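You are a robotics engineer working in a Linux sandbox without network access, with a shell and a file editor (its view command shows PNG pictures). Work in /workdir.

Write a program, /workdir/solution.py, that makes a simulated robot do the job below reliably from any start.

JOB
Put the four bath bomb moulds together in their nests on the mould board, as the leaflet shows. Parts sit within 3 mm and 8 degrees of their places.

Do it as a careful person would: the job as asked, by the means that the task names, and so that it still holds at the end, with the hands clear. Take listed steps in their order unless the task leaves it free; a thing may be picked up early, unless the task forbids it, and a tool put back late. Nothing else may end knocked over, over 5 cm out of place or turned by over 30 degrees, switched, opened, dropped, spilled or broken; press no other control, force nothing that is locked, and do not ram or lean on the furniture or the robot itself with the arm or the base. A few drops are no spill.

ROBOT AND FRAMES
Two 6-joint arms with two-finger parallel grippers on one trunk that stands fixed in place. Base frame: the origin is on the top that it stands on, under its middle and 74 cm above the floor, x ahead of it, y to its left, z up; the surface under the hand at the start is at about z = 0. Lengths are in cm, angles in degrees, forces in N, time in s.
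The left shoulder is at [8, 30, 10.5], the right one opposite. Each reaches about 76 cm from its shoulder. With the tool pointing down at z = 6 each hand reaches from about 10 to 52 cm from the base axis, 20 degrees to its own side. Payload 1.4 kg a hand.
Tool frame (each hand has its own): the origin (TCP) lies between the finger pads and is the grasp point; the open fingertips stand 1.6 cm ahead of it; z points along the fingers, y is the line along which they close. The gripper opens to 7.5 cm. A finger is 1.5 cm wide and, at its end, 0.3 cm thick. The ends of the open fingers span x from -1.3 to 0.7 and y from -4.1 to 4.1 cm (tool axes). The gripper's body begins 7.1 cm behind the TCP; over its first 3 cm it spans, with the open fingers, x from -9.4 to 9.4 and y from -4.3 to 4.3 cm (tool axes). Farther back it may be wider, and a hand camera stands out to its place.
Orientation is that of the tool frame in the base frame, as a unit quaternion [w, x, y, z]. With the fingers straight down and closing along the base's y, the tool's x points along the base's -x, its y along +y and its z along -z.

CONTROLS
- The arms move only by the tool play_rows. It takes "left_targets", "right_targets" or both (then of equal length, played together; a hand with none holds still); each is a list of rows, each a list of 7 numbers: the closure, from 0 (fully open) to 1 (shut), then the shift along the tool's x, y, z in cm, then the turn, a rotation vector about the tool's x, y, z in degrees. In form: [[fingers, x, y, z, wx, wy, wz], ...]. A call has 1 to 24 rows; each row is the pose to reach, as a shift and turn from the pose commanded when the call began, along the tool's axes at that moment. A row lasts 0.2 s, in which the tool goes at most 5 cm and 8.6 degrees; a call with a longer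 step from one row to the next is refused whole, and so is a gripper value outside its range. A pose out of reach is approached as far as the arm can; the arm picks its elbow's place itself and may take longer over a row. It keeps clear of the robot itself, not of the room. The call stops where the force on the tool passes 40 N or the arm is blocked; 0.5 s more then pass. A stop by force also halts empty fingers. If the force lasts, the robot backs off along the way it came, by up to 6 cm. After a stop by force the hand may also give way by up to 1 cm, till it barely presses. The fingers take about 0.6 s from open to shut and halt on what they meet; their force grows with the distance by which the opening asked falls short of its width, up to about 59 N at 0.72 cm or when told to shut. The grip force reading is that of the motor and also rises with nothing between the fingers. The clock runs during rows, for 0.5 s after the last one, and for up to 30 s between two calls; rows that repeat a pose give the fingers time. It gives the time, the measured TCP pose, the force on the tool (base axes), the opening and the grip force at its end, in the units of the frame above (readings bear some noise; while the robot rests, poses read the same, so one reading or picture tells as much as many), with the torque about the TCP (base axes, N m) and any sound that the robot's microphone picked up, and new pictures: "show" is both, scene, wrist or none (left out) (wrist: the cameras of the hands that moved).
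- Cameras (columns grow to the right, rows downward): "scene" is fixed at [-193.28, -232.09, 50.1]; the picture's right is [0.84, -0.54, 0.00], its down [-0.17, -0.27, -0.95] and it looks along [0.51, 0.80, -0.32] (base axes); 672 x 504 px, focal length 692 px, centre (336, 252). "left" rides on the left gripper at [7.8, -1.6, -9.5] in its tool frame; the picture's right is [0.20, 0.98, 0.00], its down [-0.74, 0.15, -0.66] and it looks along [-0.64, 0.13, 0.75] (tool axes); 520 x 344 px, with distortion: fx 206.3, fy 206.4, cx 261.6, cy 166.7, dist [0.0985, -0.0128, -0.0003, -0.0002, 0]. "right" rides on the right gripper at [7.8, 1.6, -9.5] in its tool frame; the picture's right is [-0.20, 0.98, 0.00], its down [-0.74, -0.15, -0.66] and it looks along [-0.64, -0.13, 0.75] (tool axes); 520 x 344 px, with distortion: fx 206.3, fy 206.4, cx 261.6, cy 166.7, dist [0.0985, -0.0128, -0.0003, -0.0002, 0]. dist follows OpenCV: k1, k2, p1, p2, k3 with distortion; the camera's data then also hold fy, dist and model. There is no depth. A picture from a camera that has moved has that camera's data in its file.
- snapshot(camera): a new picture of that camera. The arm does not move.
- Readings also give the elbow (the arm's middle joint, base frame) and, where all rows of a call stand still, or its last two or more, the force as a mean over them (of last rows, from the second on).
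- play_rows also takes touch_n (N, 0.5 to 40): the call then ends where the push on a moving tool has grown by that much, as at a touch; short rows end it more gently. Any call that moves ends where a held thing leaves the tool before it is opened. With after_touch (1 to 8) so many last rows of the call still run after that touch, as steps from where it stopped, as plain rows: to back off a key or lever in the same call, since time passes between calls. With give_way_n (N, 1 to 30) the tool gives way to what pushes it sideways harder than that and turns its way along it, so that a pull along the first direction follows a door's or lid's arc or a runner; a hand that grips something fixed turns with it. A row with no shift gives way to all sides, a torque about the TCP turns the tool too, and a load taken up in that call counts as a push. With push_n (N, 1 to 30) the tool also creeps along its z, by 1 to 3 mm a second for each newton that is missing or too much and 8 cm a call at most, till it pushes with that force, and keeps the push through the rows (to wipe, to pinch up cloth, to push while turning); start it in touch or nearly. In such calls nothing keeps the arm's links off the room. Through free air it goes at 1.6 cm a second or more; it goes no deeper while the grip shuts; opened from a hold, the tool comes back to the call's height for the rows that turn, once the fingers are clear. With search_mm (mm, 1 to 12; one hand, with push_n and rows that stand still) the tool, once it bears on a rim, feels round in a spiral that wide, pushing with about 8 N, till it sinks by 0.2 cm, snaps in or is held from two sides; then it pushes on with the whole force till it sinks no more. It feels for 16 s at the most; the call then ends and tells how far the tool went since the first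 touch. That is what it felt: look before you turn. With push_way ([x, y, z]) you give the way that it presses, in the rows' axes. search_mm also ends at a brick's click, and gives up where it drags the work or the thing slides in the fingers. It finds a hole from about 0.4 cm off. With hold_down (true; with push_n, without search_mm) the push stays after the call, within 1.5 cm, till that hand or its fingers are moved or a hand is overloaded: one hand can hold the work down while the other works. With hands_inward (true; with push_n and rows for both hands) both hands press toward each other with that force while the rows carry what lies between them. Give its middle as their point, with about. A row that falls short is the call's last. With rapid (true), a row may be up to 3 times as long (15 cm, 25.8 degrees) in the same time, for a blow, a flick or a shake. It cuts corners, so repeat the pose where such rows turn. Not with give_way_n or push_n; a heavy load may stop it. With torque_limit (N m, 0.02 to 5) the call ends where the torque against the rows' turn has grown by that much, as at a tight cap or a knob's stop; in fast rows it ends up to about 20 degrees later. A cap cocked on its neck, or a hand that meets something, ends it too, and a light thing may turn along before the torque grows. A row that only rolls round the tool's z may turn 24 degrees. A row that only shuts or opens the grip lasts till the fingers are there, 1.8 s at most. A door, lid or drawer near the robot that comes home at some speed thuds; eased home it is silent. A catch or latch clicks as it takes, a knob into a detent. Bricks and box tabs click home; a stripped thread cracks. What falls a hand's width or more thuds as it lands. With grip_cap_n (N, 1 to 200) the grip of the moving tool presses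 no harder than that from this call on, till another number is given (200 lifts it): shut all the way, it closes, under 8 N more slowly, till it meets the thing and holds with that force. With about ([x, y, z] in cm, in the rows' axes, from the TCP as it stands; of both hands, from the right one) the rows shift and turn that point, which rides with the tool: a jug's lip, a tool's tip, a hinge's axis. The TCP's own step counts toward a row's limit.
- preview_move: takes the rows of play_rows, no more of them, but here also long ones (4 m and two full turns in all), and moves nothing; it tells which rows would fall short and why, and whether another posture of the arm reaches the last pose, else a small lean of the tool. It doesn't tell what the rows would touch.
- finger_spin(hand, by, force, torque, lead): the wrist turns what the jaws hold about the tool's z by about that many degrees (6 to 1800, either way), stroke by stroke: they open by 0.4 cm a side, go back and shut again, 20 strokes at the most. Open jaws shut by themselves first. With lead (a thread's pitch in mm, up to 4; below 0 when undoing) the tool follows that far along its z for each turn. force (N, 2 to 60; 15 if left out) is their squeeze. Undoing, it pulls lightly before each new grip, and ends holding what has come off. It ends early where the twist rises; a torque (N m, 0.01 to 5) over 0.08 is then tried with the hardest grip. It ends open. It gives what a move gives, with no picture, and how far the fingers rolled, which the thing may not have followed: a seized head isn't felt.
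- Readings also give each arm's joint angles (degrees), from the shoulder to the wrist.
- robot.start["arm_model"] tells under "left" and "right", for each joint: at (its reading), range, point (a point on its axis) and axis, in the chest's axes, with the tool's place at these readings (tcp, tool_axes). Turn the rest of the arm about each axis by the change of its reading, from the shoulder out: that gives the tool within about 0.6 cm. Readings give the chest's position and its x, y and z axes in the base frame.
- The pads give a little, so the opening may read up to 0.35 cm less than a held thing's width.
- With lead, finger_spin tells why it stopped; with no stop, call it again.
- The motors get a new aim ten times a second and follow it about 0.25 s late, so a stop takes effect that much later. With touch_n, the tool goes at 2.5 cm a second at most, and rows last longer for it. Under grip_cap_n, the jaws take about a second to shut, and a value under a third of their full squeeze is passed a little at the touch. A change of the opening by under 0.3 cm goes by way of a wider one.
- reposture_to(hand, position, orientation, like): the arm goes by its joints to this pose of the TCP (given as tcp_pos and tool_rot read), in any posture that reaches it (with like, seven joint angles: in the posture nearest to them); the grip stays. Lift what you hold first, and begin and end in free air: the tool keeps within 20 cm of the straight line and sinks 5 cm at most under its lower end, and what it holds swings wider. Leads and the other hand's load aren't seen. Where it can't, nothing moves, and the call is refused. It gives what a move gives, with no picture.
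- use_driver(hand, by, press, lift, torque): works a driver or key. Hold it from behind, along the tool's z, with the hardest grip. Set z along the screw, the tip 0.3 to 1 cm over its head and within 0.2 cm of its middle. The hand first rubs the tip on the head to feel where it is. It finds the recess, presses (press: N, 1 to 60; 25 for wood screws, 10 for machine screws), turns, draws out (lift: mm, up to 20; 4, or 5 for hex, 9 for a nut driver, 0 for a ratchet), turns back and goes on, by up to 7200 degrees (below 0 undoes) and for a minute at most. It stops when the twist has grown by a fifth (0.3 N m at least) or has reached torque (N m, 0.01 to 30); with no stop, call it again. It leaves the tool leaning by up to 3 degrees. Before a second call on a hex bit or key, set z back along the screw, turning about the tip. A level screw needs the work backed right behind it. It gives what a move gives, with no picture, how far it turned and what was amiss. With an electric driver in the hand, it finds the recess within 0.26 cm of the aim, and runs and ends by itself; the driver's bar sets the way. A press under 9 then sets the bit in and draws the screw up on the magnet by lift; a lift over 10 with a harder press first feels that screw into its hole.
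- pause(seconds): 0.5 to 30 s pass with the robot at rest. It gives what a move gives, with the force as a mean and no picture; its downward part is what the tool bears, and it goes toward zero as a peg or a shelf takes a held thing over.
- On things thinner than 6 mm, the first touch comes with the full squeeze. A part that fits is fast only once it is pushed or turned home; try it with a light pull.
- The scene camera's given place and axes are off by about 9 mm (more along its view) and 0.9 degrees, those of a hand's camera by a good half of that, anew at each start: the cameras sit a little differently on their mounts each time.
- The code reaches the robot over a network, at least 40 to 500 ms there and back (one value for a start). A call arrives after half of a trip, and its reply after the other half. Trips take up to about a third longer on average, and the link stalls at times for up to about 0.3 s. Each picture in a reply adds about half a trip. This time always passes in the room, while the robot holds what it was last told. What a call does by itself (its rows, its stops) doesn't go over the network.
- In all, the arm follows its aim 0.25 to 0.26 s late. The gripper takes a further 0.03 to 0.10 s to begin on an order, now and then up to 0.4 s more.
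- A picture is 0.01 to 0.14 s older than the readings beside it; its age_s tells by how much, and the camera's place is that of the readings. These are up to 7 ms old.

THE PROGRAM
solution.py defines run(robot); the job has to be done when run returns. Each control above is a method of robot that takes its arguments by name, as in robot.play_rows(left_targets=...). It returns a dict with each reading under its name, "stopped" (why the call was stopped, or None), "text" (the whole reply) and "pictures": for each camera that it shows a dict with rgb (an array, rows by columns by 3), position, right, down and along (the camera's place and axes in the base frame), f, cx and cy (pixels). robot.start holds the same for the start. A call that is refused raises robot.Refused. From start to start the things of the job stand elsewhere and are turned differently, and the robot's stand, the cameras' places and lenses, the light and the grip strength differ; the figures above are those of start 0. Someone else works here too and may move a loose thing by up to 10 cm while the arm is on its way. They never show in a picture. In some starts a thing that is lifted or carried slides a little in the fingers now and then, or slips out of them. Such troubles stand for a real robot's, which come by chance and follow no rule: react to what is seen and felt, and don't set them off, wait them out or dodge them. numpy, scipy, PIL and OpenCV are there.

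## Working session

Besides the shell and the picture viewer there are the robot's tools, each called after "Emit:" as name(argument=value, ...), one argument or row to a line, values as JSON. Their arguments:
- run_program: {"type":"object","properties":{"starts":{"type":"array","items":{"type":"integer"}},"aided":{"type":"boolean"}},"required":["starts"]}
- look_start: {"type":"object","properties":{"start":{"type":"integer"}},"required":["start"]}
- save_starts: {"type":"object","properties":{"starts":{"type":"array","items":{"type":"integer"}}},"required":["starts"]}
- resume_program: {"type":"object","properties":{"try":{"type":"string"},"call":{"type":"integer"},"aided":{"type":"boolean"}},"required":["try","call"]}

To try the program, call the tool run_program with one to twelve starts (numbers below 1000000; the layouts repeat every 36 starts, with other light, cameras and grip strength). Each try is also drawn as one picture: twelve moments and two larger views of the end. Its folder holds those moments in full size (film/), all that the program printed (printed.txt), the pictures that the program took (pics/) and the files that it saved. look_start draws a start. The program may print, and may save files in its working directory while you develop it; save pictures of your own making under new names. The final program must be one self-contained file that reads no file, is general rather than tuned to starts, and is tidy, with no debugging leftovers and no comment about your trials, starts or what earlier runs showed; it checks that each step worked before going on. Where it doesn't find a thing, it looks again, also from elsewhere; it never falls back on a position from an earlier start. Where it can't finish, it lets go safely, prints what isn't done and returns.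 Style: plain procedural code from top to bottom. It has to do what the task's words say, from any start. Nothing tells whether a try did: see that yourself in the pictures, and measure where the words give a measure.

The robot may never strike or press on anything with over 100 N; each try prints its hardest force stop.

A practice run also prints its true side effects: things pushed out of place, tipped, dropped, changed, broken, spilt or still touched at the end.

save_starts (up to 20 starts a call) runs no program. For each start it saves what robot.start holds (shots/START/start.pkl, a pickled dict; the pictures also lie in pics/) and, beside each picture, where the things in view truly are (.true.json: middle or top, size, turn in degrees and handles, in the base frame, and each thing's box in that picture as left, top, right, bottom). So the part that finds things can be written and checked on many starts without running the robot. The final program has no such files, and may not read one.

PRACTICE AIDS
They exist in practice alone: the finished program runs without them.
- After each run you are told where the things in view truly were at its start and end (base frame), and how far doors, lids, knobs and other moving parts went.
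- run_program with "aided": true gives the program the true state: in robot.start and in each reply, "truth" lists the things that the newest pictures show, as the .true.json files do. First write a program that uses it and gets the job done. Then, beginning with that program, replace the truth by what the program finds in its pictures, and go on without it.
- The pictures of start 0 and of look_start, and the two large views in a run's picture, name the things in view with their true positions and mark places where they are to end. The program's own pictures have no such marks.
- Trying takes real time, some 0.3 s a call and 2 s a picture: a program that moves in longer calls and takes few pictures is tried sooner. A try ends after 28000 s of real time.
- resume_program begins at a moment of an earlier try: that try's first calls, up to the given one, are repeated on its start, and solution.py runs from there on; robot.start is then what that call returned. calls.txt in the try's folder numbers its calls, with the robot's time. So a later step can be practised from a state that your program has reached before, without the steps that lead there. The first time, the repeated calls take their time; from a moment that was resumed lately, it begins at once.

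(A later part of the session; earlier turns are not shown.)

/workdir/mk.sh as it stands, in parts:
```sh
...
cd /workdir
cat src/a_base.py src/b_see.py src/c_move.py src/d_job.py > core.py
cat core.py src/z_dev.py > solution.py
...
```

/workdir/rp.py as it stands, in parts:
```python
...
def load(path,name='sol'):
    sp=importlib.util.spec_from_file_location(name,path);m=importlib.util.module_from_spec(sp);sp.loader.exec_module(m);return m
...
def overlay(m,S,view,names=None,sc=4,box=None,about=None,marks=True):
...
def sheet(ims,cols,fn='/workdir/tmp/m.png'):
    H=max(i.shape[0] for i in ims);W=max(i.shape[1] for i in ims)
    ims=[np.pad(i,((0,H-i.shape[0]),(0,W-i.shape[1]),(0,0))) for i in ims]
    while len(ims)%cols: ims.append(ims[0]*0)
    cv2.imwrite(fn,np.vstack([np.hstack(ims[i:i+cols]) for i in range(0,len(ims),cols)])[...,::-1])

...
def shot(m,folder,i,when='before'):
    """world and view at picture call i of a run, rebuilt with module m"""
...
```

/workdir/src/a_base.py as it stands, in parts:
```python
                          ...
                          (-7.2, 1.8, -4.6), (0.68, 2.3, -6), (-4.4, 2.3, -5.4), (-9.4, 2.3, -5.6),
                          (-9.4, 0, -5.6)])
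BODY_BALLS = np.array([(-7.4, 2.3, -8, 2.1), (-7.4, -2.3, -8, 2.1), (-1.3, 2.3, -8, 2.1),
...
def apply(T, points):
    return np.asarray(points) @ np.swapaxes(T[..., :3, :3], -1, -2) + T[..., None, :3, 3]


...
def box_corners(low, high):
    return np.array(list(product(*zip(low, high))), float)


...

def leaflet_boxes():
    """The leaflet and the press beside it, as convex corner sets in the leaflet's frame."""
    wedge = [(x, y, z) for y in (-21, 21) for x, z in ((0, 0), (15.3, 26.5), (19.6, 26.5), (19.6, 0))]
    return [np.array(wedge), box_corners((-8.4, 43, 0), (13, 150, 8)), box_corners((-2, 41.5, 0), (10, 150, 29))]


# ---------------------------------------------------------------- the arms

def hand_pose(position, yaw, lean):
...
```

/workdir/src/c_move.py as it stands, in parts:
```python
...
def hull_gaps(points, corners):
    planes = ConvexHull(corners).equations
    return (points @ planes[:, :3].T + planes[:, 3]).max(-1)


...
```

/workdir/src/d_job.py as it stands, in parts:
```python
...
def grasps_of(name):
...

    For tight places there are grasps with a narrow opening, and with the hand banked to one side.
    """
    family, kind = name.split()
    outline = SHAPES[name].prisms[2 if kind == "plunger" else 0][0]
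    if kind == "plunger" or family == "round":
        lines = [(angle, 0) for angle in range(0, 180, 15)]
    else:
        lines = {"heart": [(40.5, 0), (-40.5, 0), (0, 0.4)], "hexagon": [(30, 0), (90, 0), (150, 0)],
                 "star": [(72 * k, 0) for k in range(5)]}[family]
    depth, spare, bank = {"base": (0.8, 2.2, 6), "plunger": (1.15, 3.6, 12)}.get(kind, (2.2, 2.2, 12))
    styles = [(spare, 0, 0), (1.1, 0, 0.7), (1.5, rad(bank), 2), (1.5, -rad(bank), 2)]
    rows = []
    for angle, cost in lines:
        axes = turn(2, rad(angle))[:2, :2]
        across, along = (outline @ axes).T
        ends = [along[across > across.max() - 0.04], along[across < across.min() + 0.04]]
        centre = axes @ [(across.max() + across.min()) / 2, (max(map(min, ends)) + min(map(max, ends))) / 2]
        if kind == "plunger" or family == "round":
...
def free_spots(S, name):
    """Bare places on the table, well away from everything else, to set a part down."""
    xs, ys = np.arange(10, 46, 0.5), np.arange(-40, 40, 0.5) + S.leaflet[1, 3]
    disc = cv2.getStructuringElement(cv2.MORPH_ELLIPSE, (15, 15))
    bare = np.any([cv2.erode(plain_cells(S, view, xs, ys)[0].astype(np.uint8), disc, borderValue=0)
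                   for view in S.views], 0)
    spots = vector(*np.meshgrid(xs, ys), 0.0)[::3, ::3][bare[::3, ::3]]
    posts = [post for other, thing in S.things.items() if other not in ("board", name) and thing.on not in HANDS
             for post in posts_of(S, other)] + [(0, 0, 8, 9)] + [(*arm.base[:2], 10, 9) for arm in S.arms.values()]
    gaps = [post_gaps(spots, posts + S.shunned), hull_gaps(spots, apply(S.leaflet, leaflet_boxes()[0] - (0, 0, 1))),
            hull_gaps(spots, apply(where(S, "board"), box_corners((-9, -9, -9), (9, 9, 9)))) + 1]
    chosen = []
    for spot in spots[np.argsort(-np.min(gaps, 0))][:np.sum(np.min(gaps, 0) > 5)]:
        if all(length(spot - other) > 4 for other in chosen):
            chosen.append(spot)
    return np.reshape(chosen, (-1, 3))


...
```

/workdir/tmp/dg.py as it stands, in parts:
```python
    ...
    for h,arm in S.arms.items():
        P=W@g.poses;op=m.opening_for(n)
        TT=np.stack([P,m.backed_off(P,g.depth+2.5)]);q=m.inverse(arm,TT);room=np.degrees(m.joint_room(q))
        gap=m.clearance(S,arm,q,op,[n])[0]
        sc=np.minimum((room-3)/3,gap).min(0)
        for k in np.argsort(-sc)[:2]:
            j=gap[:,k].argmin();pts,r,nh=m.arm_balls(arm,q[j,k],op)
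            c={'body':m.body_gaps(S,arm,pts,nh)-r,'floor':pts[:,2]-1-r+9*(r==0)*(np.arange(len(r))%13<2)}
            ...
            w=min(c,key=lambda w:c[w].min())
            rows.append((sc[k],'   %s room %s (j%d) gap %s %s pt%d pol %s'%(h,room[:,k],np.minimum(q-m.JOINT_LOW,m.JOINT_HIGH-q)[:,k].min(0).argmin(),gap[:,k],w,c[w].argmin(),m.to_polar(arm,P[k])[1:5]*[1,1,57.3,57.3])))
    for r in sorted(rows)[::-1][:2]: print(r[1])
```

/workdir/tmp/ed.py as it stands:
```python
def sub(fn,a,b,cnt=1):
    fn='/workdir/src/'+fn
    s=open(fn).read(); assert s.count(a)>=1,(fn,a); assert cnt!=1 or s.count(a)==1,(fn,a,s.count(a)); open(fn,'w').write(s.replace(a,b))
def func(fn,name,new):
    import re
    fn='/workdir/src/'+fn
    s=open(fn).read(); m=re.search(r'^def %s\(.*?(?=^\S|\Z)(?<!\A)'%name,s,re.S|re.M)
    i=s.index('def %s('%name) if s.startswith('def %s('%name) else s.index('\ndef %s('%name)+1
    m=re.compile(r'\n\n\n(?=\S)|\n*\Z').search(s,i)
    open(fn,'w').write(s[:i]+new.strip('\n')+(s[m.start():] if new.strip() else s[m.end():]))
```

```bash
cd /workdir && export OMP_NUM_THREADS=1 OPENBLAS_NUM_THREADS=1 && ls runs/002_start1 runs/002_start1/pics | head -30; grep -ho '"name": "[a-z ]*\(leaflet\|pan\|heart mould base\|press\)", "centre": [^]]*]' shots/1/pics/*.json runs/002_start1/pics/*.json | sort | uniq -c; python3 - <<'E'
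import json,glob
for f in glob.glob('shots/1/pics/*.true.json'):
    for t in json.load(open(f))['things']: print(t['name'],t.get('centre'),t.get('yaw'),end='; ')
E
```

```text
runs/002_start1:
pics

runs/002_start1/pics:
000_left.json
000_left.png
000_right.json
000_right.png
000_scene.json
000_scene.png
      3 "name": "heart mould base", "centre": [53.6, -4.0, 0.7]
mould board [27.6, -28.4, 0.9] -92.0; heart mould base [53.6, -4.0, 0.7] 120.0; heart mould sleeve [14.9, -50.7, 2.2] 13.0; heart mould plunger [49.1, -58.3, 2.7] -25.0; star mould base [25.0, -68.2, 0.7] 145.0; star mould sleeve [29.5, 10.3, 2.2] -150.0; star mould plunger [9.5, -2.0, 2.7] 109.0; round mould cup [29.6, -11.7, 2.6] -123.0; round mould plunger [31.5, -44.7, 3.1] -136.0; hexagon mould cup [29.3, -53.0, 2.6] 150.0; hexagon mould plunger [39.0, -6.1, 3.1] -89.0; blue hose plug [37.2, 29.5, 4.5] -90.0; red hose plug [37.2, 34.0, 4.5] -90.0; blue air hose [27.6, 25.5, 1.5] None; blue hose plug [37.2, 21.5, 4.5] -90.0; yellow hose plug [37.2, 38.5, 4.5] -90.0; mould board [27.6, -28.4, 0.9] -92.0; heart mould base [53.6, -4.0, 0.7] 120.0; heart mould sleeve [14.9, -50.7, 2.2] 13.0; heart mould plunger [49.1, -58.3, 2.7] -25.0; star mould base [25.0, -68.2, 0.7] 145.0; star mould sleeve [29.5, 10.3, 2.2] -150.0; star mould plunger [9.5, -2.0, 2.7] 109.0; round mould cup [29.6, -11.7, 2.6] -123.0; round mould plunger [31.5, -44.7, 3.1] -136.0; hexagon mould cup [29.3, -53.0, 2.6] 150.0; hexagon mould plunger [39.0, -6.1, 3.1] -89.0; blue hose plug [37.2, 29.5, 4.5] -90.0; red hose plug [37.2, 34.0, 4.5] -90.0; blue air hose [27.6, 25.5, 1.5] None; blue hose plug [37.2, 21.5, 4.5] -90.0; yellow hose plug [37.2, 38.5, 4.5] -90.0; mould board [27.6, -28.4, 0.9] -92.0; heart mould base [53.6, -4.0, 0.7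] 120.0; heart mould sleeve [14.9, -50.7, 2.2] 13.0; heart mould plunger [49.1, -58.3, 2.7] -25.0; star mould base [25.0, -68.2, 0.7] 145.0; star mould sleeve [29.5, 10.3, 2.2] -150.0; star mould plunger [9.5, -2.0, 2.7] 109.0; round mould cup [29.6, -11.7, 2.6] -123.0; round mould plunger [31.5, -44.7, 3.1] -136.0; hexagon mould cup [29.3, -53.0, 2.6] 150.0; hexagon mould plunger [39.0, -6.1, 3.1] -89.0; blue hose plug [37.2, 29.5, 4.5] -90.0; red hose plug [37.2, 34.0, 4.5] -90.0; blue air hose [27.6, 25.5, 1.5] None; blue hose plug [37.2, 21.5, 4.5] -90.0; yellow hose plug [37.2, 38.5, 4.5] -90.0; 
```

```bash
cd /workdir && export OMP_NUM_THREADS=1 OPENBLAS_NUM_THREADS=1 && cat > tmp/p3.py <<'E'
from ed import *
A,B,C,D='a_base.py','b_see.py','c_move.py','d_job.py'
sub(A,'''(-9.4, 0, -5.6)])''','''(-9.4, 0, -5.6), (-1.9, 2.3, -5.2), (-6.9, 2.3, -5.5), (-1.6, 1.5, -3)])''')
func(A,'leaflet_boxes','''
def leaflet_boxes():
    """The leaflet's prop, its card and the press beside it, as convex corner sets in the leaflet's frame."""
    prop = [(x, y, z) for y in (-17, 17) for x, z in ((0, 0), (15.3, 26.5), (19.6, 26.5), (19.6, 0))]
    card = [(x + back, y, z) for y in (-21, 21) for x, z in ((0, 0), (15.3, 26.5)) for back in (0, 1.8)]
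    return [np.array(prop), np.array(card), box_corners((-8.4, 43, 0), (13, 150, 8)),
            box_corners((-2, 41.5, 0), (10, 150, 29))]
''')
sub(D,'hull_gaps(spots, apply(S.leaflet, leaflet_boxes()[0] - (0, 0, 1))),','hull_gaps(spots, apply(S.leaflet, box_corners((0, -21, -9), (20, 21, 9)))),')
sub(D,'"base": (0.8, 2.2, 6)','"base": (0.8, 2.2, 8)')
E
cd tmp && python3 p3.py && cd .. && ./mk.sh && python3 lay.py 0 1 10 13 17 22 25 29 35| sed 's/[a-z]* [a-z]* ?;\? \?//g'; sed -i "s/^cases=.*/cases=[(1,'heart base'),(0,'star sleeve'),(17,'heart base'),(3,'heart sleeve'),(9,'heart base'),(25,'star sleeve')]/; s/op=m.opening_for(n)/op=g.openings/; s/m.arm_balls(arm,q\[j,k\],op)/m.arm_balls(arm,q[j,k],op[k])/; s/-1.5-r/-r/; s/%13<2/%16<2/; s/(room-3)\/3/(room-1)\/3/; s/\[1:5\]\*\[1,1,57.3,57.3\]/[1:6]*[1,1,57.3,57.3,57.3]/" tmp/dg.py; python3 tmp/dg.py
```

```text
0 [ 33. -19.] star sleeve [51. 15.] direct 3.6 pick 2.5; 
1 [ 28. -28.] heart base [54. -4.] direct inf pick inf
10 [ 33. -29.] heart sleeve [ 50. -57.] direct inf pick 2.2
13 [33. 11.] heart base [16. 32.] direct inf pick 1.5; 
17 [ 33. -19.] 
22 [ 33. -19.] heart plunger [ 54. -45.] direct inf pick 2.8
25 [33. 11.] star sleeve [15. 32.] direct 4.5 pick 4.1
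29 [ 32. -30.] 
35 [33. 11.] 
1 heart base [53.6 -4.   0. ] rel leaflet [10.7 25. ]
   right room [49.4 44.3] (j3) gap [-0.1 -0.1] leaf1 pt25 pol [ 53.3   2.2 -32.2  41.5 -10.7]
   right room [36.4 31.1] (j3) gap [-0.1 -0.1] leaf1 pt25 pol [ 53.4   2.3 -33.7  34.6  -9.7]
0 star sleeve [51.2 14.7  0. ] rel leaflet [ 8.3 33.7]
   left room [35.6 26.4] (j3) gap [1.3 1.4] floor pt18 pol [47.8  3.9  6.2 20.5 12.8]
   left room [21.3 10.2] (j3) gap [1.3 1.2] leaf1 pt41 pol [47.8  3.9  7.8 13.7 12.4]
17 heart base [51.5  8.   0. ] rel leaflet [ 8.6 27. ]
   left room [28.  21.7] (j3) gap [0.7 1. ] floor pt2 pol [49.9  2.3 12.6 13.9 -8.2]
   left room [42.5 37. ] (j3) gap [0.6 1. ] floor pt2 pol [49.8  2.3 13.7 20.8 -8.6]
3 heart sleeve [ 14.  -23.8   0. ] rel leaflet [-23.9 -29.8]
   right room [20.9  8.7] (j3) gap [0.4 1. ] body pt16 pol [  9.8   3.9 -62.3 -20.    0. ]
   right room [19.5  7. ] (j3) gap [0.3 1.3] body pt16 pol [  9.8   3.8 -61.9 -28.    0. ]
9 heart base [15.  31.8  0. ] rel leaflet [-27.9  30.8]
   left room [21.4 12.6] (j3) gap [0.3 1.8] body pt38 pol [  9.6   2.2  13.2 -28.    0. ]
   left room [21.4 12.6] (j3) gap [0.3 1.8] body pt38 pol [  9.6   2.2  13.2 -28.    0. ]
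25 star sleeve [14.7 32.5  0. ] rel leaflet [-28.2  21.5]
   left room [18.2  6.3] (j3) gap [0.9 2.1] body pt38 pol [  8.7   3.8  29.  -19.5  12.7]
   left room [14.8  2.6] (j3) gap [1.  4.3] body pt38 pol [  9.6   3.8 -12.2 -35.   -0. ]
```

```bash
cd /workdir && export OMP_NUM_THREADS=1 OPENBLAS_NUM_THREADS=1 && cat > tmp/p4.py <<'E'
from ed import *
A,B,C,D='a_base.py','b_see.py','c_move.py','d_job.py'
sub(D,'''        lines = {"heart": [(40.5, 0), (-40.5, 0), (0, 0.4)], "hexagon": [(30, 0), (90, 0), (150, 0)],
                 "star": [(72 * k, 0) for k in range(5)]}[family]
''','''        lines = {"heart": [(41, 0), (-41, 0), (0, 0.4), (90, 1), (17, 1.2), (-17, 1.2), (67, 1.6), (-67, 1.6)],
                 "hexagon": [(30 * k, 1.6 * (k % 2 == 0)) for k in range(6)],
                 "star": [(72 * k, 0) for k in range(5)]}[family]
''')
E
cd tmp && python3 p4.py && cd .. && ./mk.sh && python3 lay.py 1 3 9 10 13 | sed 's/[a-z]* [a-z]* ?;\? \?//g';  python3 tmp/dg.py | head -3
```

```text
1 [ 28. -28.] heart base [54. -4.] direct inf pick inf
3 [28.  5.] heart sleeve [ 14. -24.] direct 6.3 pick 2.8; 
9 [33.  1.] heart base [15. 32.] direct 7.1 pick 4.1; 
10 [ 33. -29.] heart sleeve [ 50. -57.] direct 4.4 pick 2.2
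13 [33. 11.] heart base [16. 32.] direct 7.2 pick 1.5; 
1 heart base [53.6 -4.   0. ] rel leaflet [10.7 25. ]
   right room [48.9 43.7] (j3) gap [-0.1 -0.1] leaf1 pt27 pol [ 53.3   2.2 -32.7  41.5 -10.7]
   right room [35.9 30.5] (j3) gap [-0.1 -0.1] leaf1 pt26 pol [ 53.4   2.3 -34.2  34.6  -9.7]
```

Emit:
run_program(
  starts=[9,20],
  aided=true,
)

```text
start 9: the program ran to its end; ended at 281 s after 119 calls; force stops 0; side effects: none; picture: runs/011_start9/film.png
truly, at the start (base frame, cm): mould board middle [33.4, 1.0, 0.9], turned -90.0 degrees; heart mould base middle [15.0, 31.8, 0.7], turned -109.0 degrees; heart mould sleeve middle [26.7, -29.4, 2.6], turned -50.0 degrees; heart mould plunger middle [12.3, -11.5, 2.7], turned 15.0 degrees; star mould base middle [35.2, -22.9, 1.1], turned -33.0 degrees; star mould sleeve middle [51.7, 29.8, 2.2], turned 8.0 degrees; star mould plunger middle [31.6, 40.0, 2.7], turned -145.0 degrees; round mould plunger middle [16.0, -3.3, 2.7], turned 117.0 degrees; hexagon mould cup middle [31.7, -41.4, 2.2], turned -5.0 degrees; hexagon mould plunger middle [35.7, 28.2, 3.1], turned 56.0 degrees; sleeve pan middle [32.4, 24.5, 0.6], turned -90.0 degrees; plunger pan middle [32.4, -22.5, 0.6], turned -90.0 degrees; red hose plug middle [37.2, 46.0, 4.5], turned -90.0 degrees; blue hose plug middle [37.2, 51.5, 4.5], turned -90.0 degrees; mould leaflet middle [52.9, 1.0, 13.3], turned -90.0 degrees; red air hose middle [24.1, 55.0, 1.1]
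truly, at the end (base frame, cm): mould board middle [33.4, 1.0, 0.9], turned -90.0 degrees; heart mould base middle [15.0, 31.8, 0.7], turned -109.0 degrees; heart mould sleeve middle [26.7, -29.4, 2.6], turned -50.0 degrees; heart mould plunger middle [12.3, -11.5, 2.7], turned 15.0 degrees; star mould sleeve middle [51.7, 29.8, 2.2], turned 8.0 degrees; star mould plunger middle [31.6, 40.0, 2.7], turned -145.0 degrees; round mould cup middle [26.0, 32.2, 2.6], turned 10.0 degrees; round mould plunger middle [16.0, -3.3, 2.7], turned 117.0 degrees; hexagon mould cup middle [23.0, -40.6, 2.2], turned -5.0 degrees; hexagon mould plunger middle [35.7, 28.2, 3.1], turned 56.0 degrees; red air hose middle [24.1, 55.0, 1.1]; blue air hose middle [27.6, 55.5, 1.5]; red hose plug middle [37.2, 46.0, 4.5], turned -90.0 degrees; blue hose plug middle [37.2, 51.5, 4.5], turned -90.0 degrees; blue hose plug middle [37.2, 59.5, 4.5], turned -90.0 degrees; yellow air hose middle [26.4, 72.5, 1.4]
heart base: no grasp brings the heart base to its nest
heart base: no grasp brings the heart base to its nest
heart base: no grasp brings the heart base to its nest
heart base: no grasp brings the heart base to its nest
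heart base: no grasp brings the heart base to its nest
heart base: no grasp brings the heart base to its nest
heart base: no grasp brings the heart base to its nest
heart base: no grasp brings the heart base to its nest
heart base: no grasp brings the heart base to its nest
heart base: no grasp brings the heart base to its nest
heart base: no grasp brings the heart base to its nest
heart base: no grasp brings the heart base to its nest
done 1 calls 119 real 372 cpu 39

start 20: the program ran to its end; ended at 594 s after 431 calls; force stops 0; side effects: m star sleeve is still touched; picture: runs/011_start20/film.png
truly, at the start (base frame, cm): mould board middle [33.4, -19.0, 0.9], turned -90.0 degrees; heart mould sleeve middle [17.8, -51.1, 2.2], turned 127.0 degrees; heart mould plunger middle [16.3, -25.8, 2.7], turned 5.0 degrees; star mould base middle [34.0, -63.4, 0.7], turned -167.0 degrees; star mould sleeve middle [22.7, 19.4, 2.2], turned -117.0 degrees; star mould plunger middle [33.0, 17.9, 2.7], turned -34.0 degrees; round mould cup middle [14.6, -2.8, 2.2], turned 107.0 degrees; round mould plunger middle [45.2, -55.0, 2.7], turned 4.0 degrees; hexagon mould cup middle [29.1, -44.0, 2.6], turned 120.0 degrees; hexagon mould plunger middle [48.3, 9.1, 2.7], turned -160.0 degrees; blue hose plug middle [37.2, 31.5, 4.5], turned -90.0 degrees; red hose plug middle [37.2, 26.0, 4.5], turned -90.0 degrees; blue air hose middle [27.6, 35.5, 1.5]; red air hose middle [24.1, 35.0, 1.1]; blue hose plug middle [37.2, 39.5, 4.5], turned -90.0 degrees; mould leaflet middle [52.9, -19.0, 13.3], turned -90.0 degrees
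truly, at the end (base frame, cm): mould board middle [33.4, -19.0, 0.9], turned -90.0 degrees; heart mould sleeve middle [17.8, -51.1, 2.2], turned 127.0 degrees; heart mould plunger middle [16.3, -25.8, 2.7], turned 5.0 degrees; star mould sleeve middle [18.4, -47.6, 17.2], turned 156.0 degrees; star mould plunger middle [33.0, 17.9, 2.7], turned -34.0 degrees; round mould cup middle [14.6, -2.8, 2.2], turned 107.0 degrees; round mould plunger middle [45.2, -55.0, 2.7], turned 4.0 degrees; hexagon mould cup middle [29.1, -44.0, 2.6], turned 120.0 degrees; hexagon mould plunger middle [48.3, 9.1, 2.7], turned -160.0 degrees; red air hose middle [24.1, 35.0, 1.1]; plunger pan middle [32.4, -42.5, 0.6], turned -90.0 degrees; bath bomb press middle [47.1, 48.0, 14.4], turned -90.0 degrees
heart base: the heart base cannot be lined up
star sleeve: lost sight of the star sleeve
star sleeve: the star sleeve does not go down
star sleeve: the star sleeve does not show in the fingers
star sleeve: the star sleeve cannot be lined up
star sleeve: the star sleeve does not show in the fingers
star sleeve: the star sleeve does not show in the fingers
star sleeve: the star sleeve does not show in the fingers
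star sleeve: the star sleeve does not show in the fingers
star sleeve: the star sleeve does not show in the fingers
done 2 calls 431 real 980 cpu 49
```

```bash
cd /workdir; grep -v "find_board.*False" runs/011_start9/log.txt | cut -c1-170 | tail -60 | grep -v TROUBLE; echo; grep -v "find_board.*False" runs/011_start20/log.txt | cut -c1-200 | sed -n '/PLAN/,$p' | head -120
```

```text
[42] find_board right True err [0.98 0.66 0.   1.22] s0 board 515/1.00 | s2 board 515/1.00
[44] find_board right True err [0.96 0.65 0.   1.17] s0 board 499/0.99 | s1 board 499/0.99
[46] find_board right True err [0.97 0.67 0.   1.19] s0 board 514/0.99 | s0 board 514/0.99
[46] leaflet True (array([44.04,  1.89]), np.float64(0.9))
[46] find_parts ['stap'] 
[46] find_parts ['hexp', 'stap'] 
[46] find_parts ['hexp', 'stap'] 
[46] find_parts ['heap', 'hexp', 'roup', 'stas'] 
[46] find_parts ['heas', 'roup', 'stab'] 
[46] find_parts [] 
[46] find_parts ['hexc'] 
[46] find_parts ['hexc', 'stab'] 
[46] find_parts ['heab', 'stab'] 
[46] find_parts ['roup'] 
[46] find_parts ['stab'] 
[46] find_parts ['heas', 'heap', 'roup', 'stab'] 
[46] find_parts ['stas', 'stab'] 
[46] find_parts ['heap'] 
[46] find_parts [] 
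[46] find_parts ['hexc', 'stab'] 
[46] SEARCH
[48] find_parts ['hexc', 'stab'] 
[51] find_parts ['heap', 'hexp', 'roup', 'stas'] 
[54] find_parts ['heas', 'hexc'] 
[57] find_parts ['hexp', 'stas', 'stap'] 
[59] find_parts ['heap', 'hexp'] 
[62] find_parts ['heas', 'heap', 'hexc', 'stab'] 
[67] find_parts [] 
[70] find_parts ['stas'] 
[73] find_parts ['heab', 'hexp', 'rouc'] 
[73] leaflet True (array([43.49,  1.87]), np.float64(1.6))
[73] PLAN star base right cost 0.38 polar [13.23 30.28  2.78  9.57 21.01] rest None
[76] MOVED hexagon mould cup [31.7, -41.4, 2.2] -5.0 -> [23.0, -40.6, 2.2] -5.0 0
[77] find_parts [('stab', array([ 36.44, -22.59,   0.49]), 'err [1.33 0.43 0.09 1.81]')] s4 stab 86/0.78 | s6 stab 86/0.80
[79]   observe  err [1.32 0.43 0.09 1.78]  s1 stab 84/0.86
[82]   observe  err [1.32 0.44 0.09 1.77]  s2 stab 83/0.83
[89]   load star base w 4.56 s0 stab 73/0.78 | s1 stab 74/0.82
[91]   observe  err [ 0.08 -0.06  0.22  0.22] rel [0.24 0.05 5.32 0.39 0.22] s4 board 366/0.97 stab 73/0.84
[95]   observe  err [ 0.06 -0.05  0.14  0.03] rel [ 0.02 -0.14  1.44  0.19  0.03] s4 board 281/0.95 stab 73/0.89
[99]   observe  err [ 0.02 -0.01  0.1   0.29] rel [-0.12  0.1   1.8   0.33  0.29] s3 board 294/0.95 stab 73/0.88
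[103]   observe  err [0.   0.01 0.07 0.04] rel [0.16 0.02 0.77 0.32 0.04] s6 board 268/0.90 stab 73/0.77
[107]   observe  err [ 0.05 -0.02  0.08  0.39] rel [ 0.01 -0.21  0.78  0.48  0.39] s1 board 269/0.91 stab 73/0.75
[110]   observe  err [0.   0.   0.12 0.15] rel [-0.03  0.01  0.82  0.11  0.15] s1 board 268/0.92 stab 73/0.82
[113]   observe  err [0.02 0.04 0.1  0.92] rel [-0.02 -0.05  0.2   0.28 -0.08] s3 board 256/0.86 stab 73/0.78
[117]   observe  err [ 0.17 -0.24  0.19  0.5 ] rel [ 0.03 -0.24  0.19  0.77 -0.5 ] s3 board 303/0.92 stab 69/0.78
[117] SEATED star base rel [ 0.03 -0.24  0.19  0.77 -0.5 ]
[119] left [ 1.84  0.05 -0.98  1.41 -0.56 -3.1   0.54  0.22  0.35] [-0.01 -0.1   0.03] [-0.26  0.02  0.11]
[119] right [ 1.23  0.33 -1.8  -1.53 -0.29  2.05  0.33  0.01  0.33] [ 0.16 -0.05 -0.04] [-0.01 -0.1  -0.04]

[46] PLAN star base right cost 0.49 polar [-50.57  44.1    2.5  -25.21  20.98] rest None
[50] find_parts [('stab', array([ 33.71, -63.74,   0.46]), 'err [-0.26 -0.49  0.46  0.85]')] s2 stab 87/0.77 | s11 stab 87/0.75
[53]   observe  err [-0.26 -0.48  0.46  0.81]  s2 stab 87/0.72
[56]   observe  err [-0.26 -0.47  0.46  0.73]  s2 stab 86/0.72
[62]   load star base w 4.58 s0 stab 74/0.88 | s1 stab 74/0.92
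[64]   observe  err [ 0.14 -0.02  0.22 -0.58] rel [ 0.16  0.19  5.32  0.45 -0.58] s3 board 247/1.00 stab 74/0.77
[67]   observe  err [ 0.15 -0.05  0.14  0.23] rel [-0.03 -0.15  1.64  0.15  0.23] s3 board 257/0.92 stab 74/0.69
[71]   observe  err [ 0.11 -0.02  0.19 -0.1 ] rel [-0.07 -0.11  0.79  0.38 -0.1 ] s1 board 252/0.87 stab 74/0.73
[75]   observe  err [ 0.08 -0.07  0.13 -0.12] rel [-0.   -0.07  0.83  0.09 -0.12] s1 board 252/0.90 stab 74/0.74
[79]   observe  err [ 0.06 -0.07  0.17 -0.16] rel [-0.12  0.23  0.87  0.55 -0.16] s1 board 257/0.88 stab 74/0.72
[83]   observe  err [ 0.07 -0.1   0.16 -0.28] rel [-0.01  0.    0.86  0.17 -0.28] s2 board 252/0.88 stab 74/0.66
[86]   observe  err [ 0.11 -0.05  0.11  0.24] rel [0.03 0.06 0.11 0.09 0.24] s0 board 248/0.84 stab 74/0.73
[90]   observe  err [ 0.1  -0.12  0.16 -0.05] rel [ 0.02 -0.02  0.16  2.16 -0.05] s4 board 262/0.89 stab 87/0.67
[90] SEATED star base rel [ 0.02 -0.02  0.16  2.16 -0.05]
[90] PLAN heart base right cost 0.72 polar [49.82 38.16  2.79 41.72 21.  ] rest None
[93] find_parts [('heab', array([30.06, -0.11,  0.49]), 'err [-0.64  0.49  0.09  0.53]')] s3 heab 72/0.60 | s0 heab 80/0.54 | s8 heab 72/0.61
[96]   observe  err [-0.64  0.49  0.09  0.55]  s3 heab 72/0.67
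[99]   observe  err [-0.63  0.5   0.09  0.51]  s4 heab 72/0.78
[106]   load heart base w 4.08 s1 heab 55/0.87 | s1 heab 55/0.87
[108]   observe  err [-0.12  0.05  0.17 -0.33] rel [-0.35  0.07  5.27  0.38  0.67] s4 board 194/0.94 stab 48/0.83 heab 55/0.89
[111]   observe  err [-0.18  0.04  0.04 -0.65] rel [ 0.1   0.06  1.64  0.33 -0.65] s5 board 206/0.83 stab 82/0.67 heab 55/0.78
[115]   observe  err [-0.15  0.02  0.05 -0.19] rel [ 0.03 -0.06  0.75  0.16 -0.19] s2 board 206/0.74 stab 82/0.73 heab 56/0.75
[119]   observe  err [-0.17  0.01 -0.01 -1.1 ] rel [-0.09  0.23  0.89  0.71 -0.1 ] s2 board 199/0.81 stab 80/0.74 heab 57/0.82
[123]   observe  err [-0.23  0.08  0.02 -1.  ] rel [-0.05  0.1   0.82  0.43 -0.  ] s2 board 201/0.79 stab 82/0.70 heab 57/0.79
[127]   observe  err [-0.14  0.02  0.08 -1.33] rel [ 0.04  0.04  0.68  0.18 -0.33] s3 board 202/0.76 stab 82/0.73 heab 57/0.77
[131]   observe  err [-0.19  0.05  0.08 -1.22] rel [-0.12  0.07  0.98  0.25 -0.22] s1 board 201/0.79 stab 80/0.72 heab 57/0.84
[131] TROUBLE Trouble('the heart base cannot be lined up') 3 ['put_in_place', 'advance', 'insert']
[135]   observe  err [-0.13  0.05  0.17 -1.1 ] rel [-0.05 -0.13  5.27  0.25 -0.1 ] s3 board 195/0.94 stab 60/0.92 heab 56/0.80
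[139]   observe  err [-0.19  0.08  0.08 -1.03] rel [-0.01 -0.    1.58  0.34 -0.03] s1 board 202/0.86 stab 79/0.70 heab 56/0.84
[143]   observe  err [-0.22  0.03  0.05 -1.27] rel [ 0.06  0.05  0.75  0.21 -0.27] s2 board 202/0.78 stab 83/0.71 heab 56/0.75
[147]   observe  err [-0.17  0.03  0.04 -1.21] rel [ 0.01  0.15  0.94  0.37 -0.21] s2 board 201/0.81 stab 81/0.68 heab 56/0.86
[151]   observe  err [-0.14  0.04  0.11 -1.91] rel [ 0.04 -0.14  0.91  0.27  0.09] s3 board 203/0.79 stab 83/0.70 heab 56/0.79
[155]   observe  err [-0.13 -0.02  0.09 -2.04] rel [ 0.05 -0.2   0.89  0.28 -0.04] s4 board 204/0.79 stab 83/0.67 heab 56/0.80
[159]   observe  err [-0.2   0.04  0.03 -1.97] rel [ 0.08 -0.04  0.83  0.18  0.03] s6 board 203/0.80 stab 83/0.65 heab 56/0.80
[162]   observe  err [-0.18  0.02  0.02 -1.87] rel [0.09 0.04 0.02 0.21 0.13] s3 board 201/0.72 stab 82/0.68 heab 56/0.75
[166]   observe  err [ 0.08 -0.14  0.16 -0.  ] rel [-0.   -0.03  0.16  1.88 -0.  ] s8 board 220/0.77 heab 57/0.86 stab 87/0.70
[166] SEATED heart base rel [ 0.23 -0.1   0.09  1.5   1.19]
[166] PLAN star sleeve right cost 0.38 polar [72.64 52.27  3.96  8.29 20.96] rest None
[169] find_parts [] s0 stas 197/0.56
[169] TROUBLE Lost('star sleeve') 3 ['put_in_place', 'advance', 'pick']
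[170] SEARCH
[172] find_parts ['stas', 'stap'] 
[172] PLAN star sleeve right cost 0.39 polar [ 72.63  52.55   4.02 -26.92  21.  ] rest None
[175] find_parts [('stas', array([21.5 , 19.88,  0.23]), 'err [-1.07  0.42  0.23  0.48]')] s0 stas 213/0.66 | s14 stas 214/0.69
[178]   observe  err [-1.08  0.4   0.25  0.45]  s2 stas 207/0.70
[181]   observe  err [-1.09  0.39  0.26  0.4 ]  s2 stas 202/0.70
[188]   load star sleeve w 5.44 s0 stas 184/0.71 | s0 stas 184/0.68
[190]   observe  err [ 0.13 -0.3   0.39 -0.11] rel [-0.2   0.01  6.19  0.39 -0.11] s4 board 138/0.79 heab 53/0.79 stab 82/0.73 stas 183/0.61
[193]   observe  err [ 0.06 -0.31  0.31 -0.85] rel [ 0.14 -0.11  2.51  0.14  0.15] s7 board 162/0.79 heab 67/0.85 stab 39/0.62 stas 184/0.64
[197]   observe ['stab'] err [ 0.12 -0.33  0.31 -0.24] rel [-0.   -0.12  1.61  0.13 -0.24] s2 board 167/0.76 heab 67/0.91 stab 11/0.45 stas 184/0.64 | s2 board 166/0.75 heab 67/0.91 stas 184/0.64
[201]   observe ['stab'] err [ 0.09 -0.27  0.35  0.04] rel [-0.03  0.04  1.75  0.14  0.04] s2 board 162/0.79 heab 67/0.91 stab 15/0.40 stas 184/0.65 | s2 board 162/0.79 heab 67/0.93 stas 184/0.65
[205]   observe ['stab'] err [ 0.1  -0.35  0.33 -0.02] rel [-0.02 -0.14  1.73  0.3  -0.02] s1 board 166/0.74 heab 67/0.88 stab 13/0.23 stas 184/0.65 | s1 board 165/0.75 heab 67/0.90 stas 184/0.65
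[209]   observe ['stab'] err [ 0.13 -0.3   0.37  0.08] rel [-0.1  -0.09  1.77  0.09  0.08] s2 board 166/0.78 heab 67/0.87 stab 14/0.29 stas 185/0.64 | s2 board 166/0.78 heab 67/0.87 stas 185/0.64
[213]   observe ['stab'] err [ 0.1  -0.29  0.32 -0.09] rel [-0.02  0.02  1.72  0.11 -0.09] s2 board 162/0.78 heab 67/0.93 stab 15/0.33 stas 184/0.66 | s2 board 162/0.77 heab 67/0.91 stas 184/0.66
[220]   observe ['stab'] err [ 0.1  -0.3   0.32 -0.2 ] rel [-0.02 -0.19  0.32  0.29 -0.2 ] s2 board 159/0.76 heab 66/0.85 stab 0/0.00 stas 184/0.68 | s2 board 159/0.76 heab 66/0.85 stas 184/0.68
[223]   observe ['stab'] err [ 0.1  -0.28  0.31 -0.08] rel [-0.02 -0.17  0.31  0.12 -0.08] s3 board 159/0.79 heab 66/0.89 stab 0/0.00 stas 184/0.63 | s3 board 159/0.79 heab 66/0.89 stas 184/0.63
[227]   observe ['stab'] err [ 0.09 -0.32  0.31 -0.29] rel [-0.03 -0.21  0.31  0.43 -0.29] s1 board 120/0.81 heab 67/0.84 stab 0/0.00 stas 185/0.63 | s1 board 120/0.81 heab 67/0.84 stas 185/0.63
[227] NOT SEATED star sleeve rel [-0.03 -0.21  0.31  0.43 -0.29]
[227] PLAN star sleeve right cost 0.29 polar [ 12.56  32.26   5.43 -12.34  20.54] rest None
[230]   observe ['stab'] err [ 0.1  -0.32  0.32 -0.26] rel [-0.03 -0.21  0.32  0.48 -0.26] s3 board 146/0.80 heab 67/0.69 stab 0/0.00 stas 192/0.68 | s3 board 146/0.80 heab 67/0.69 stas 192/0.68
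[233]   observe  err [ 0.1  -0.32  0.31 -0.27]  s0 stas 185/0.65
[236]   observe  err [ 0.1  -0.32  0.32 -0.25]  s2 stas 180/0.64
[243]   load star sleeve w 5.44 s0 stas 186/0.67 | s0 stas 186/0.65
[245]   observe  err [ 0.06 -0.33  0.46 -0.83] rel [-0.06 -0.13  6.16  0.33  0.17] s2 board 152/0.76 heab 49/0.71 stab 76/0.61 stas 186/0.63
[249]   observe  err [ 0.11 -0.32  0.32 -0.34] rel [ 0.09 -0.21  2.32  0.2  -0.34] s2 board 170/0.74 heab 67/0.88 stab 27/0.52 stas 186/0.63 | s1 board 167/0.74 heab 67/0.88 stab 25/0.76 stas 186/0.67
[253]   observe  err [ 0.14 -0.27  0.38 -1.  ] rel [ 0.02 -0.17  2.58  0.52 -0.  ] s5 board 168/0.76 heab 67/0.85 stab 36/0.53 stas 186/0.68 | s0 board 167/0.77 heab 67/0.84 stab 28/0.64 stas 186/0.70
[257]   observe ['stab'] err [ 0.13 -0.35  0.34 -0.95] rel [-0.09 -0.24  1.64  0.37 -0.95] s5 board 172/0.72 heab 67/0.87 stab 0/0.00 stas 186/0.63 | s5 board 172/0.72 heab 67/0.87 stas 186/0.63
[261]   observe ['stab'] err [ 0.1  -0.27  0.36 -0.85] rel [-0.12 -0.06  1.76  0.13 -0.85] s1 board 170/0.75 heab 67/0.91 stab 0/0.00 stas 186/0.65 | s1 board 170/0.75 heab 67/0.91 stas 186/0.65
[265]   observe ['stab'] err [ 0.03 -0.37  0.28 -0.4 ] rel [ 0.01 -0.16  1.68  0.12 -1.4 ] s0 board 172/0.74 heab 67/0.88 stab 0/0.00 stas 186/0.67 | s0 board 172/0.73 heab 67/0.88 stas 186/0.67
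[269]   observe ['stab'] err [ 0.11 -0.34  0.3  -0.13] rel [-0.02 -0.13  1.8   0.11 -1.13] s6 board 169/0.76 heab 67/0.87 stab 0/0.00 stas 186/0.67 | s6 board 169/0.76 heab 67/0.87 stas 186/0.67
[276]   observe ['stab'] err [ 0.07 -0.31  0.3  -0.22] rel [-0.05 -0.2   0.3   0.14 -0.22] s2 board 158/0.77 heab 67/0.88 stab 0/0.00 stas 186/0.63 | s2 board 158/0.77 heab 67/0.88 stas 186/0.63
[279]   observe ['stab'] err [ 0.07 -0.29  0.28 -0.26] rel [-0.05 -0.19  0.28  0.21 -0.26] s15 board 158/0.77 heab 66/0.85 stab 0/0.00 stas 186/0.63 | s15 board 158/0.77 heab 66/0.85 stas 186/0.63
[283]   observe ['stab'] err [ 0.08 -0.34  0.31 -0.01] rel [-0.04 -0.23  0.31  0.78 -0.01] s5 board 129/0.83 heab 67/0.84 stab 0/0.00 stas 186/0.64 | s5 board 129/0.82 heab 67/0.88 stas 186/0.66
[283] NOT SEATED star sleeve rel [-0.04 -0.23  0.31  0.78 -0.01]
[283] PLAN star sleeve right cost 0.30 polar [ 12.72  32.28   5.42 -11.95  20.14] rest None
[286]   observe ['stab'] err [ 0.08 -0.34  0.3   0.06] rel [-0.05 -0.23  0.3   0.84  0.06] s1 board 146/0.82 heab 67/0.67 stab 11/0.18 stas 192/0.61 | s1 board 146/0.81 heab 67/0.73 stas 192/0.64
[289]   observe  err [ 0.08 -0.34  0.3   0.08]  s0 stas 185/0.61
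[292]   observe  err [ 0.08 -0.33  0.3   0.06]  s2 stas 179/0.65
[299]   load star sleeve w 5.46 s8 stas 191/0.54 | s10 stas 187/0.42 | s0 stas 187/0.61
[301]   observe  err [ 0.02 -0.34  0.51 -0.22] rel [-0.01 -0.13  6.01  0.47 -0.22] s14 board 163/0.73 heab 54/0.70 stab 71/0.59 stas 186/0.59
[304]   observe ['stab'] err [ 0.05 -0.31  0.41 -0.75] rel [ 0.03 -0.2   2.61  0.25 -1.75] s2 board 177/0.73 heab 67/0.85 stab 24/0.42 stas 185/0.64 | s1 board 177/0.74 heab 67/0.88 stas 185/0.64
[308]   observe ['stab'] err [ 0.03 -0.38  0.46 -0.89] rel [ 0.1  -0.17  1.76  0.06 -1.89] s3 board 176/0.73 heab 67/0.88 stab 0/0.00 stas 185/0.61 | s3 board 176/0.73 heab 67/0.88 stas 185/0.61
[312]   observe ['stab'] err [ 0.07 -0.43  0.47 -0.53] rel [ 0.04 -0.31  1.67  0.44 -1.53] s4 board 179/0.71 heab 67/0.85 stab 0/0.00 stas 185/0.62 | s4 board 179/0.71 heab 67/0.85 stas 185/0.62
[316]   observe ['stab'] err [ 0.01 -0.37  0.4  -0.47] rel [-0.11  0.05  1.8   0.59 -1.47] s4 board 176/0.76 heab 57/0.84 stab 13/0.23 stas 185/0.61 | s4 board 176/0.76 heab 57/0.82 stas 185/0.61
[320]   observe ['stab'] err [ 0.1  -0.38  0.45 -0.54] rel [-0.02 -0.07  1.75  0.18 -1.54] s1 board 177/0.77 heab 67/0.91 stab 0/0.00 stas 185/0.61 | s1 board 177/0.77 heab 67/0.91 stas 185/0.61
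[324]   observe ['stab'] err [ 0.1  -0.33  0.48 -0.5 ] rel [-0.03 -0.22  1.78  0.17 -1.5 ] s5 board 180/0.77 heab 67/0.85 stab 0/0.00 stas 185/0.62 | s5 board 180/0.77 heab 67/0.85 stas 185/0.62
[331]   observe ['stab'] err [ 0.03 -0.33  0.38 -0.39] rel [ 0.01 -0.22  0.38  0.2  -0.39] s1 board 162/0.77 heab 56/0.79 stab 0/0.00 stas 185/0.61 | s1 board 162/0.77 heab 56/0.79 stas 185/0.61
[334]   observe ['stab'] err [ 0.03 -0.32  0.37 -0.38] rel [ 0.01 -0.21  0.37  0.06 -0.38] s5 board 162/0.78 heab 56/0.84 stab 0/0.00 stas 185/0.62 | s5 board 162/0.78 heab 56/0.84 stas 185/0.62
[335] TROUBLE Trouble('the star sleeve does not go down') 3 ['put_in_place', 'advance', 'insert']
[339]   observe ['stas'] err [ 0.02 -0.45  0.51 -0.25] rel [-0.   -0.14  6.01  0.79 -0.25] s1 board 163/0.84 heab 54/0.74 stab 70/0.17 stas 185/0.58 | s5 board 159/0.86 heab 55/0.76 stab 68/0.74 stas 
[339] TROUBLE Trouble('the star sleeve does not show in the fingers') 6 ['put_in_place', 'advance', 'insert', 'see_work', 'see_load']
[342]   observe  err [ 0.13 -0.4   0.47 -0.54] rel [ 0.01 -0.09  5.97  1.   -0.54] s7 stas 193/0.48 | s10 stas 187/0.42 | s0 board 160/0.85 heab 55/0.71 stab 68/0.81 stas 186/0.59
[346]   observe  err [ 0.14 -0.37  0.39 -1.03] rel [ 0.01  0.14  2.49  0.02 -0.03] s2 board 174/0.83 heab 57/0.81 stab 33/0.67 stas 187/0.64
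[350]   observe ['stab'] err [ 0.08 -0.4   0.38 -1.25] rel [ 0.06 -0.09  1.58  0.72 -0.25] s3 board 176/0.73 heab 57/0.81 stab 13/0.92 stas 186/0.61 | s3 board 176/0.74 heab 57/0.84 stas 186/0.61
[354]   observe ['stab'] err [ 0.09 -0.36  0.36 -1.05] rel [ 0.07  0.24  1.76  0.34 -0.05] s4 board 174/0.79 heab 57/0.88 stab 17/0.94 stas 186/0.61 | s4 board 174/0.80 heab 57/0.86 stas 186/0.61
[358]   observe ['stab'] err [ 0.14 -0.37  0.38 -0.7 ] rel [0.02 0.04 1.68 0.41 0.3 ] s5 board 174/0.83 heab 57/0.84 stab 15/0.20 stas 185/0.62 | s5 board 174/0.83 heab 57/0.81 stas 185/0.62
[362]   observe ['stab'] err [ 0.08 -0.37  0.44 -0.96] rel [0.06 0.14 1.74 0.18 0.04] s4 board 173/0.80 heab 57/0.84 stab 17/0.06 stas 185/0.61 | s4 board 173/0.80 heab 57/0.86 stas 185/0.61
[366]   observe ['stab'] err [ 0.12 -0.37  0.42 -0.72] rel [-0.1   0.14  1.72  0.39  0.28] s4 board 172/0.83 heab 57/0.79 stab 16/0.12 stas 185/0.63 | s4 board 172/0.83 heab 57/0.81 stas 185/0.63
[366] TROUBLE Trouble('the star sleeve cannot be lined up') 3 ['put_in_place', 'advance', 'insert']
[370]   load star sleeve w 5.46 s8 stas 191/0.55 | s12 stas 187/0.58 | s1 stas 186/0.57
[376] PLAN star sleeve right cost 0.15 polar [76.34 42.57  4.48  1.78 21.28] rest None
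[379] find_parts [('stas', array([15.96, 11.34,  0.57]), 'err [-0.89  0.35  0.57  0.36]')] s2 stas 217/0.65 | s1 stas 217/0.65
[382]   observe  err [-0.86  0.34  0.57  0.34]  s5 stas 207/0.64
[384]   observe  err [-0.86  0.34  0.56  0.21]  s0 stas 202/0.62
[391]   load star sleeve w 5.44 s8 stas 184/0.57 | s12 stas 184/0.50 | s0 stas 182/0.57
[393]   observe  err [ 0.11 -0.25  0.47 -0.9 ] rel [-0.21 -0.14  6.37  0.45  0.1 ] s5 board 145/0.79 heab 56/0.73 stab 78/0.47 stas 184/0.53 | s0 board 149/0.81 heab 57/0.70 stab 78/0.79 stas 184/0.56
[397]   observe  err [ 0.06 -0.23  0.41 -0.7 ] rel [ 0.04  0.37  2.51  0.16 -0.7 ] s6 board 157/0.82 heab 67/0.85 stab 43/0.72 stas 184/0.62
[401]   observe ['stab'] err [ 0.06 -0.27  0.34 -1.13] rel [-0.06  0.24  1.64  0.21 -0.13] s3 board 166/0.83 heab 67/0.88 stab 19/0.74 stas 184/0.56 | s2 board 166/0.83 heab 67/0.90 stas 184/0.56
[405]   observe ['stab'] err [ 0.08 -0.33  0.39 -0.5 ] rel [-0.05  0.38  1.79  1.15 -0.5 ] s6 board 163/0.82 heab 67/0.88 stab 23/0.70 stas 183/0.54 | s0 board 162/0.81 heab 67/0.91 stab 19/0.89 stas 
[412]   observe ['stas'] err [ 0.1   0.08  0.36 -0.56] rel [-0.22  1.19  1.46  3.09  0.44] s24 board 162/0.80 heab 57/0.88 stab 35/0.77 stas 169/0.33 | s18 board 157/0.82 heab 56/0.88 stab 27/0.74 sta
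[412]   load star sleeve w 5.46 s3 stas 182/0.65 | s7 stas 171/0.29 | s14 stas 182/0.67
[415]   observe ['stas'] err [ 0.08  0.34  1.05 -9.34] rel [ 0.06  2.33  0.95  4.8  -1.34] s7 board 126/0.78 heab 46/0.76 stab 55/0.53 stas 161/0.06 | s7 board 125/0.81 heab 44/0.77 stab 53/0.68 stas 
[415] TROUBLE Trouble('the star sleeve does not show in the fingers') 6 ['put_in_place', 'advance', 'insert', 'see_work', 'see_load']
[417] MOVED star mould base [38.3, -23.2, 1.9] -90.0 -> [37.5, -23.0, 2.0] -90.0 2
[419]   observe ['stab', 'stas'] err [  0.    -0.05   1.4  -10.38] rel [-0.01 -0.47  5.9   0.91 -0.38] s20 board 121/0.57 heab 45/0.78 stab 79/0.22 stas 189/0.28 | s15 board 123/0.68 heab 46/0.76 stab
[419] TROUBLE Trouble('the star sleeve does not show in the fingers') 6 ['put_in_place', 'advance', 'insert', 'see_work', 'see_load']
[422]   observe ['stab', 'stas'] err [  0.07   0.05   1.39 -11.06] rel [-0.04 -0.27  6.19  0.54 -0.06] s15 board 105/0.66 heab 40/0.75 stab 81/0.27 stas 189/0.24 | s4 board 105/0.67 heab 41/0.80 stab 
[422] TROUBLE Trouble('the star sleeve does not show in the fingers') 6 ['put_in_place', 'advance', 'insert', 'see_work', 'see_load']
[425] TROUBLE Trouble('the star sleeve does not show in the fingers') 6 ['put_in_place', 'advance', 'put_away', 'set_down', 'see_load']
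[428] TROUBLE Trouble('the star sleeve does not show in the fingers') 6 ['put_in_place', 'advance', 'put_away', 'set_down', 'see_load']
```

```bash
cd /workdir && export OMP_NUM_THREADS=1 OPENBLAS_NUM_THREADS=1 && rm -f tmp/m.png && python3 - <<'E'
import core as m,rp
f='runs/011_start20';ims=[]
for k,n in ((197,'star sleeve'),(227,'star sleeve'),(175,'star sleeve'),(123,'heart base')):
    S,v=rp.shot(m,f,k,'after');ims.append(rp.overlay(m,S,v,None,5,750,n))
rp.sheet(ims,2)
E
```

```text
(no output)
```

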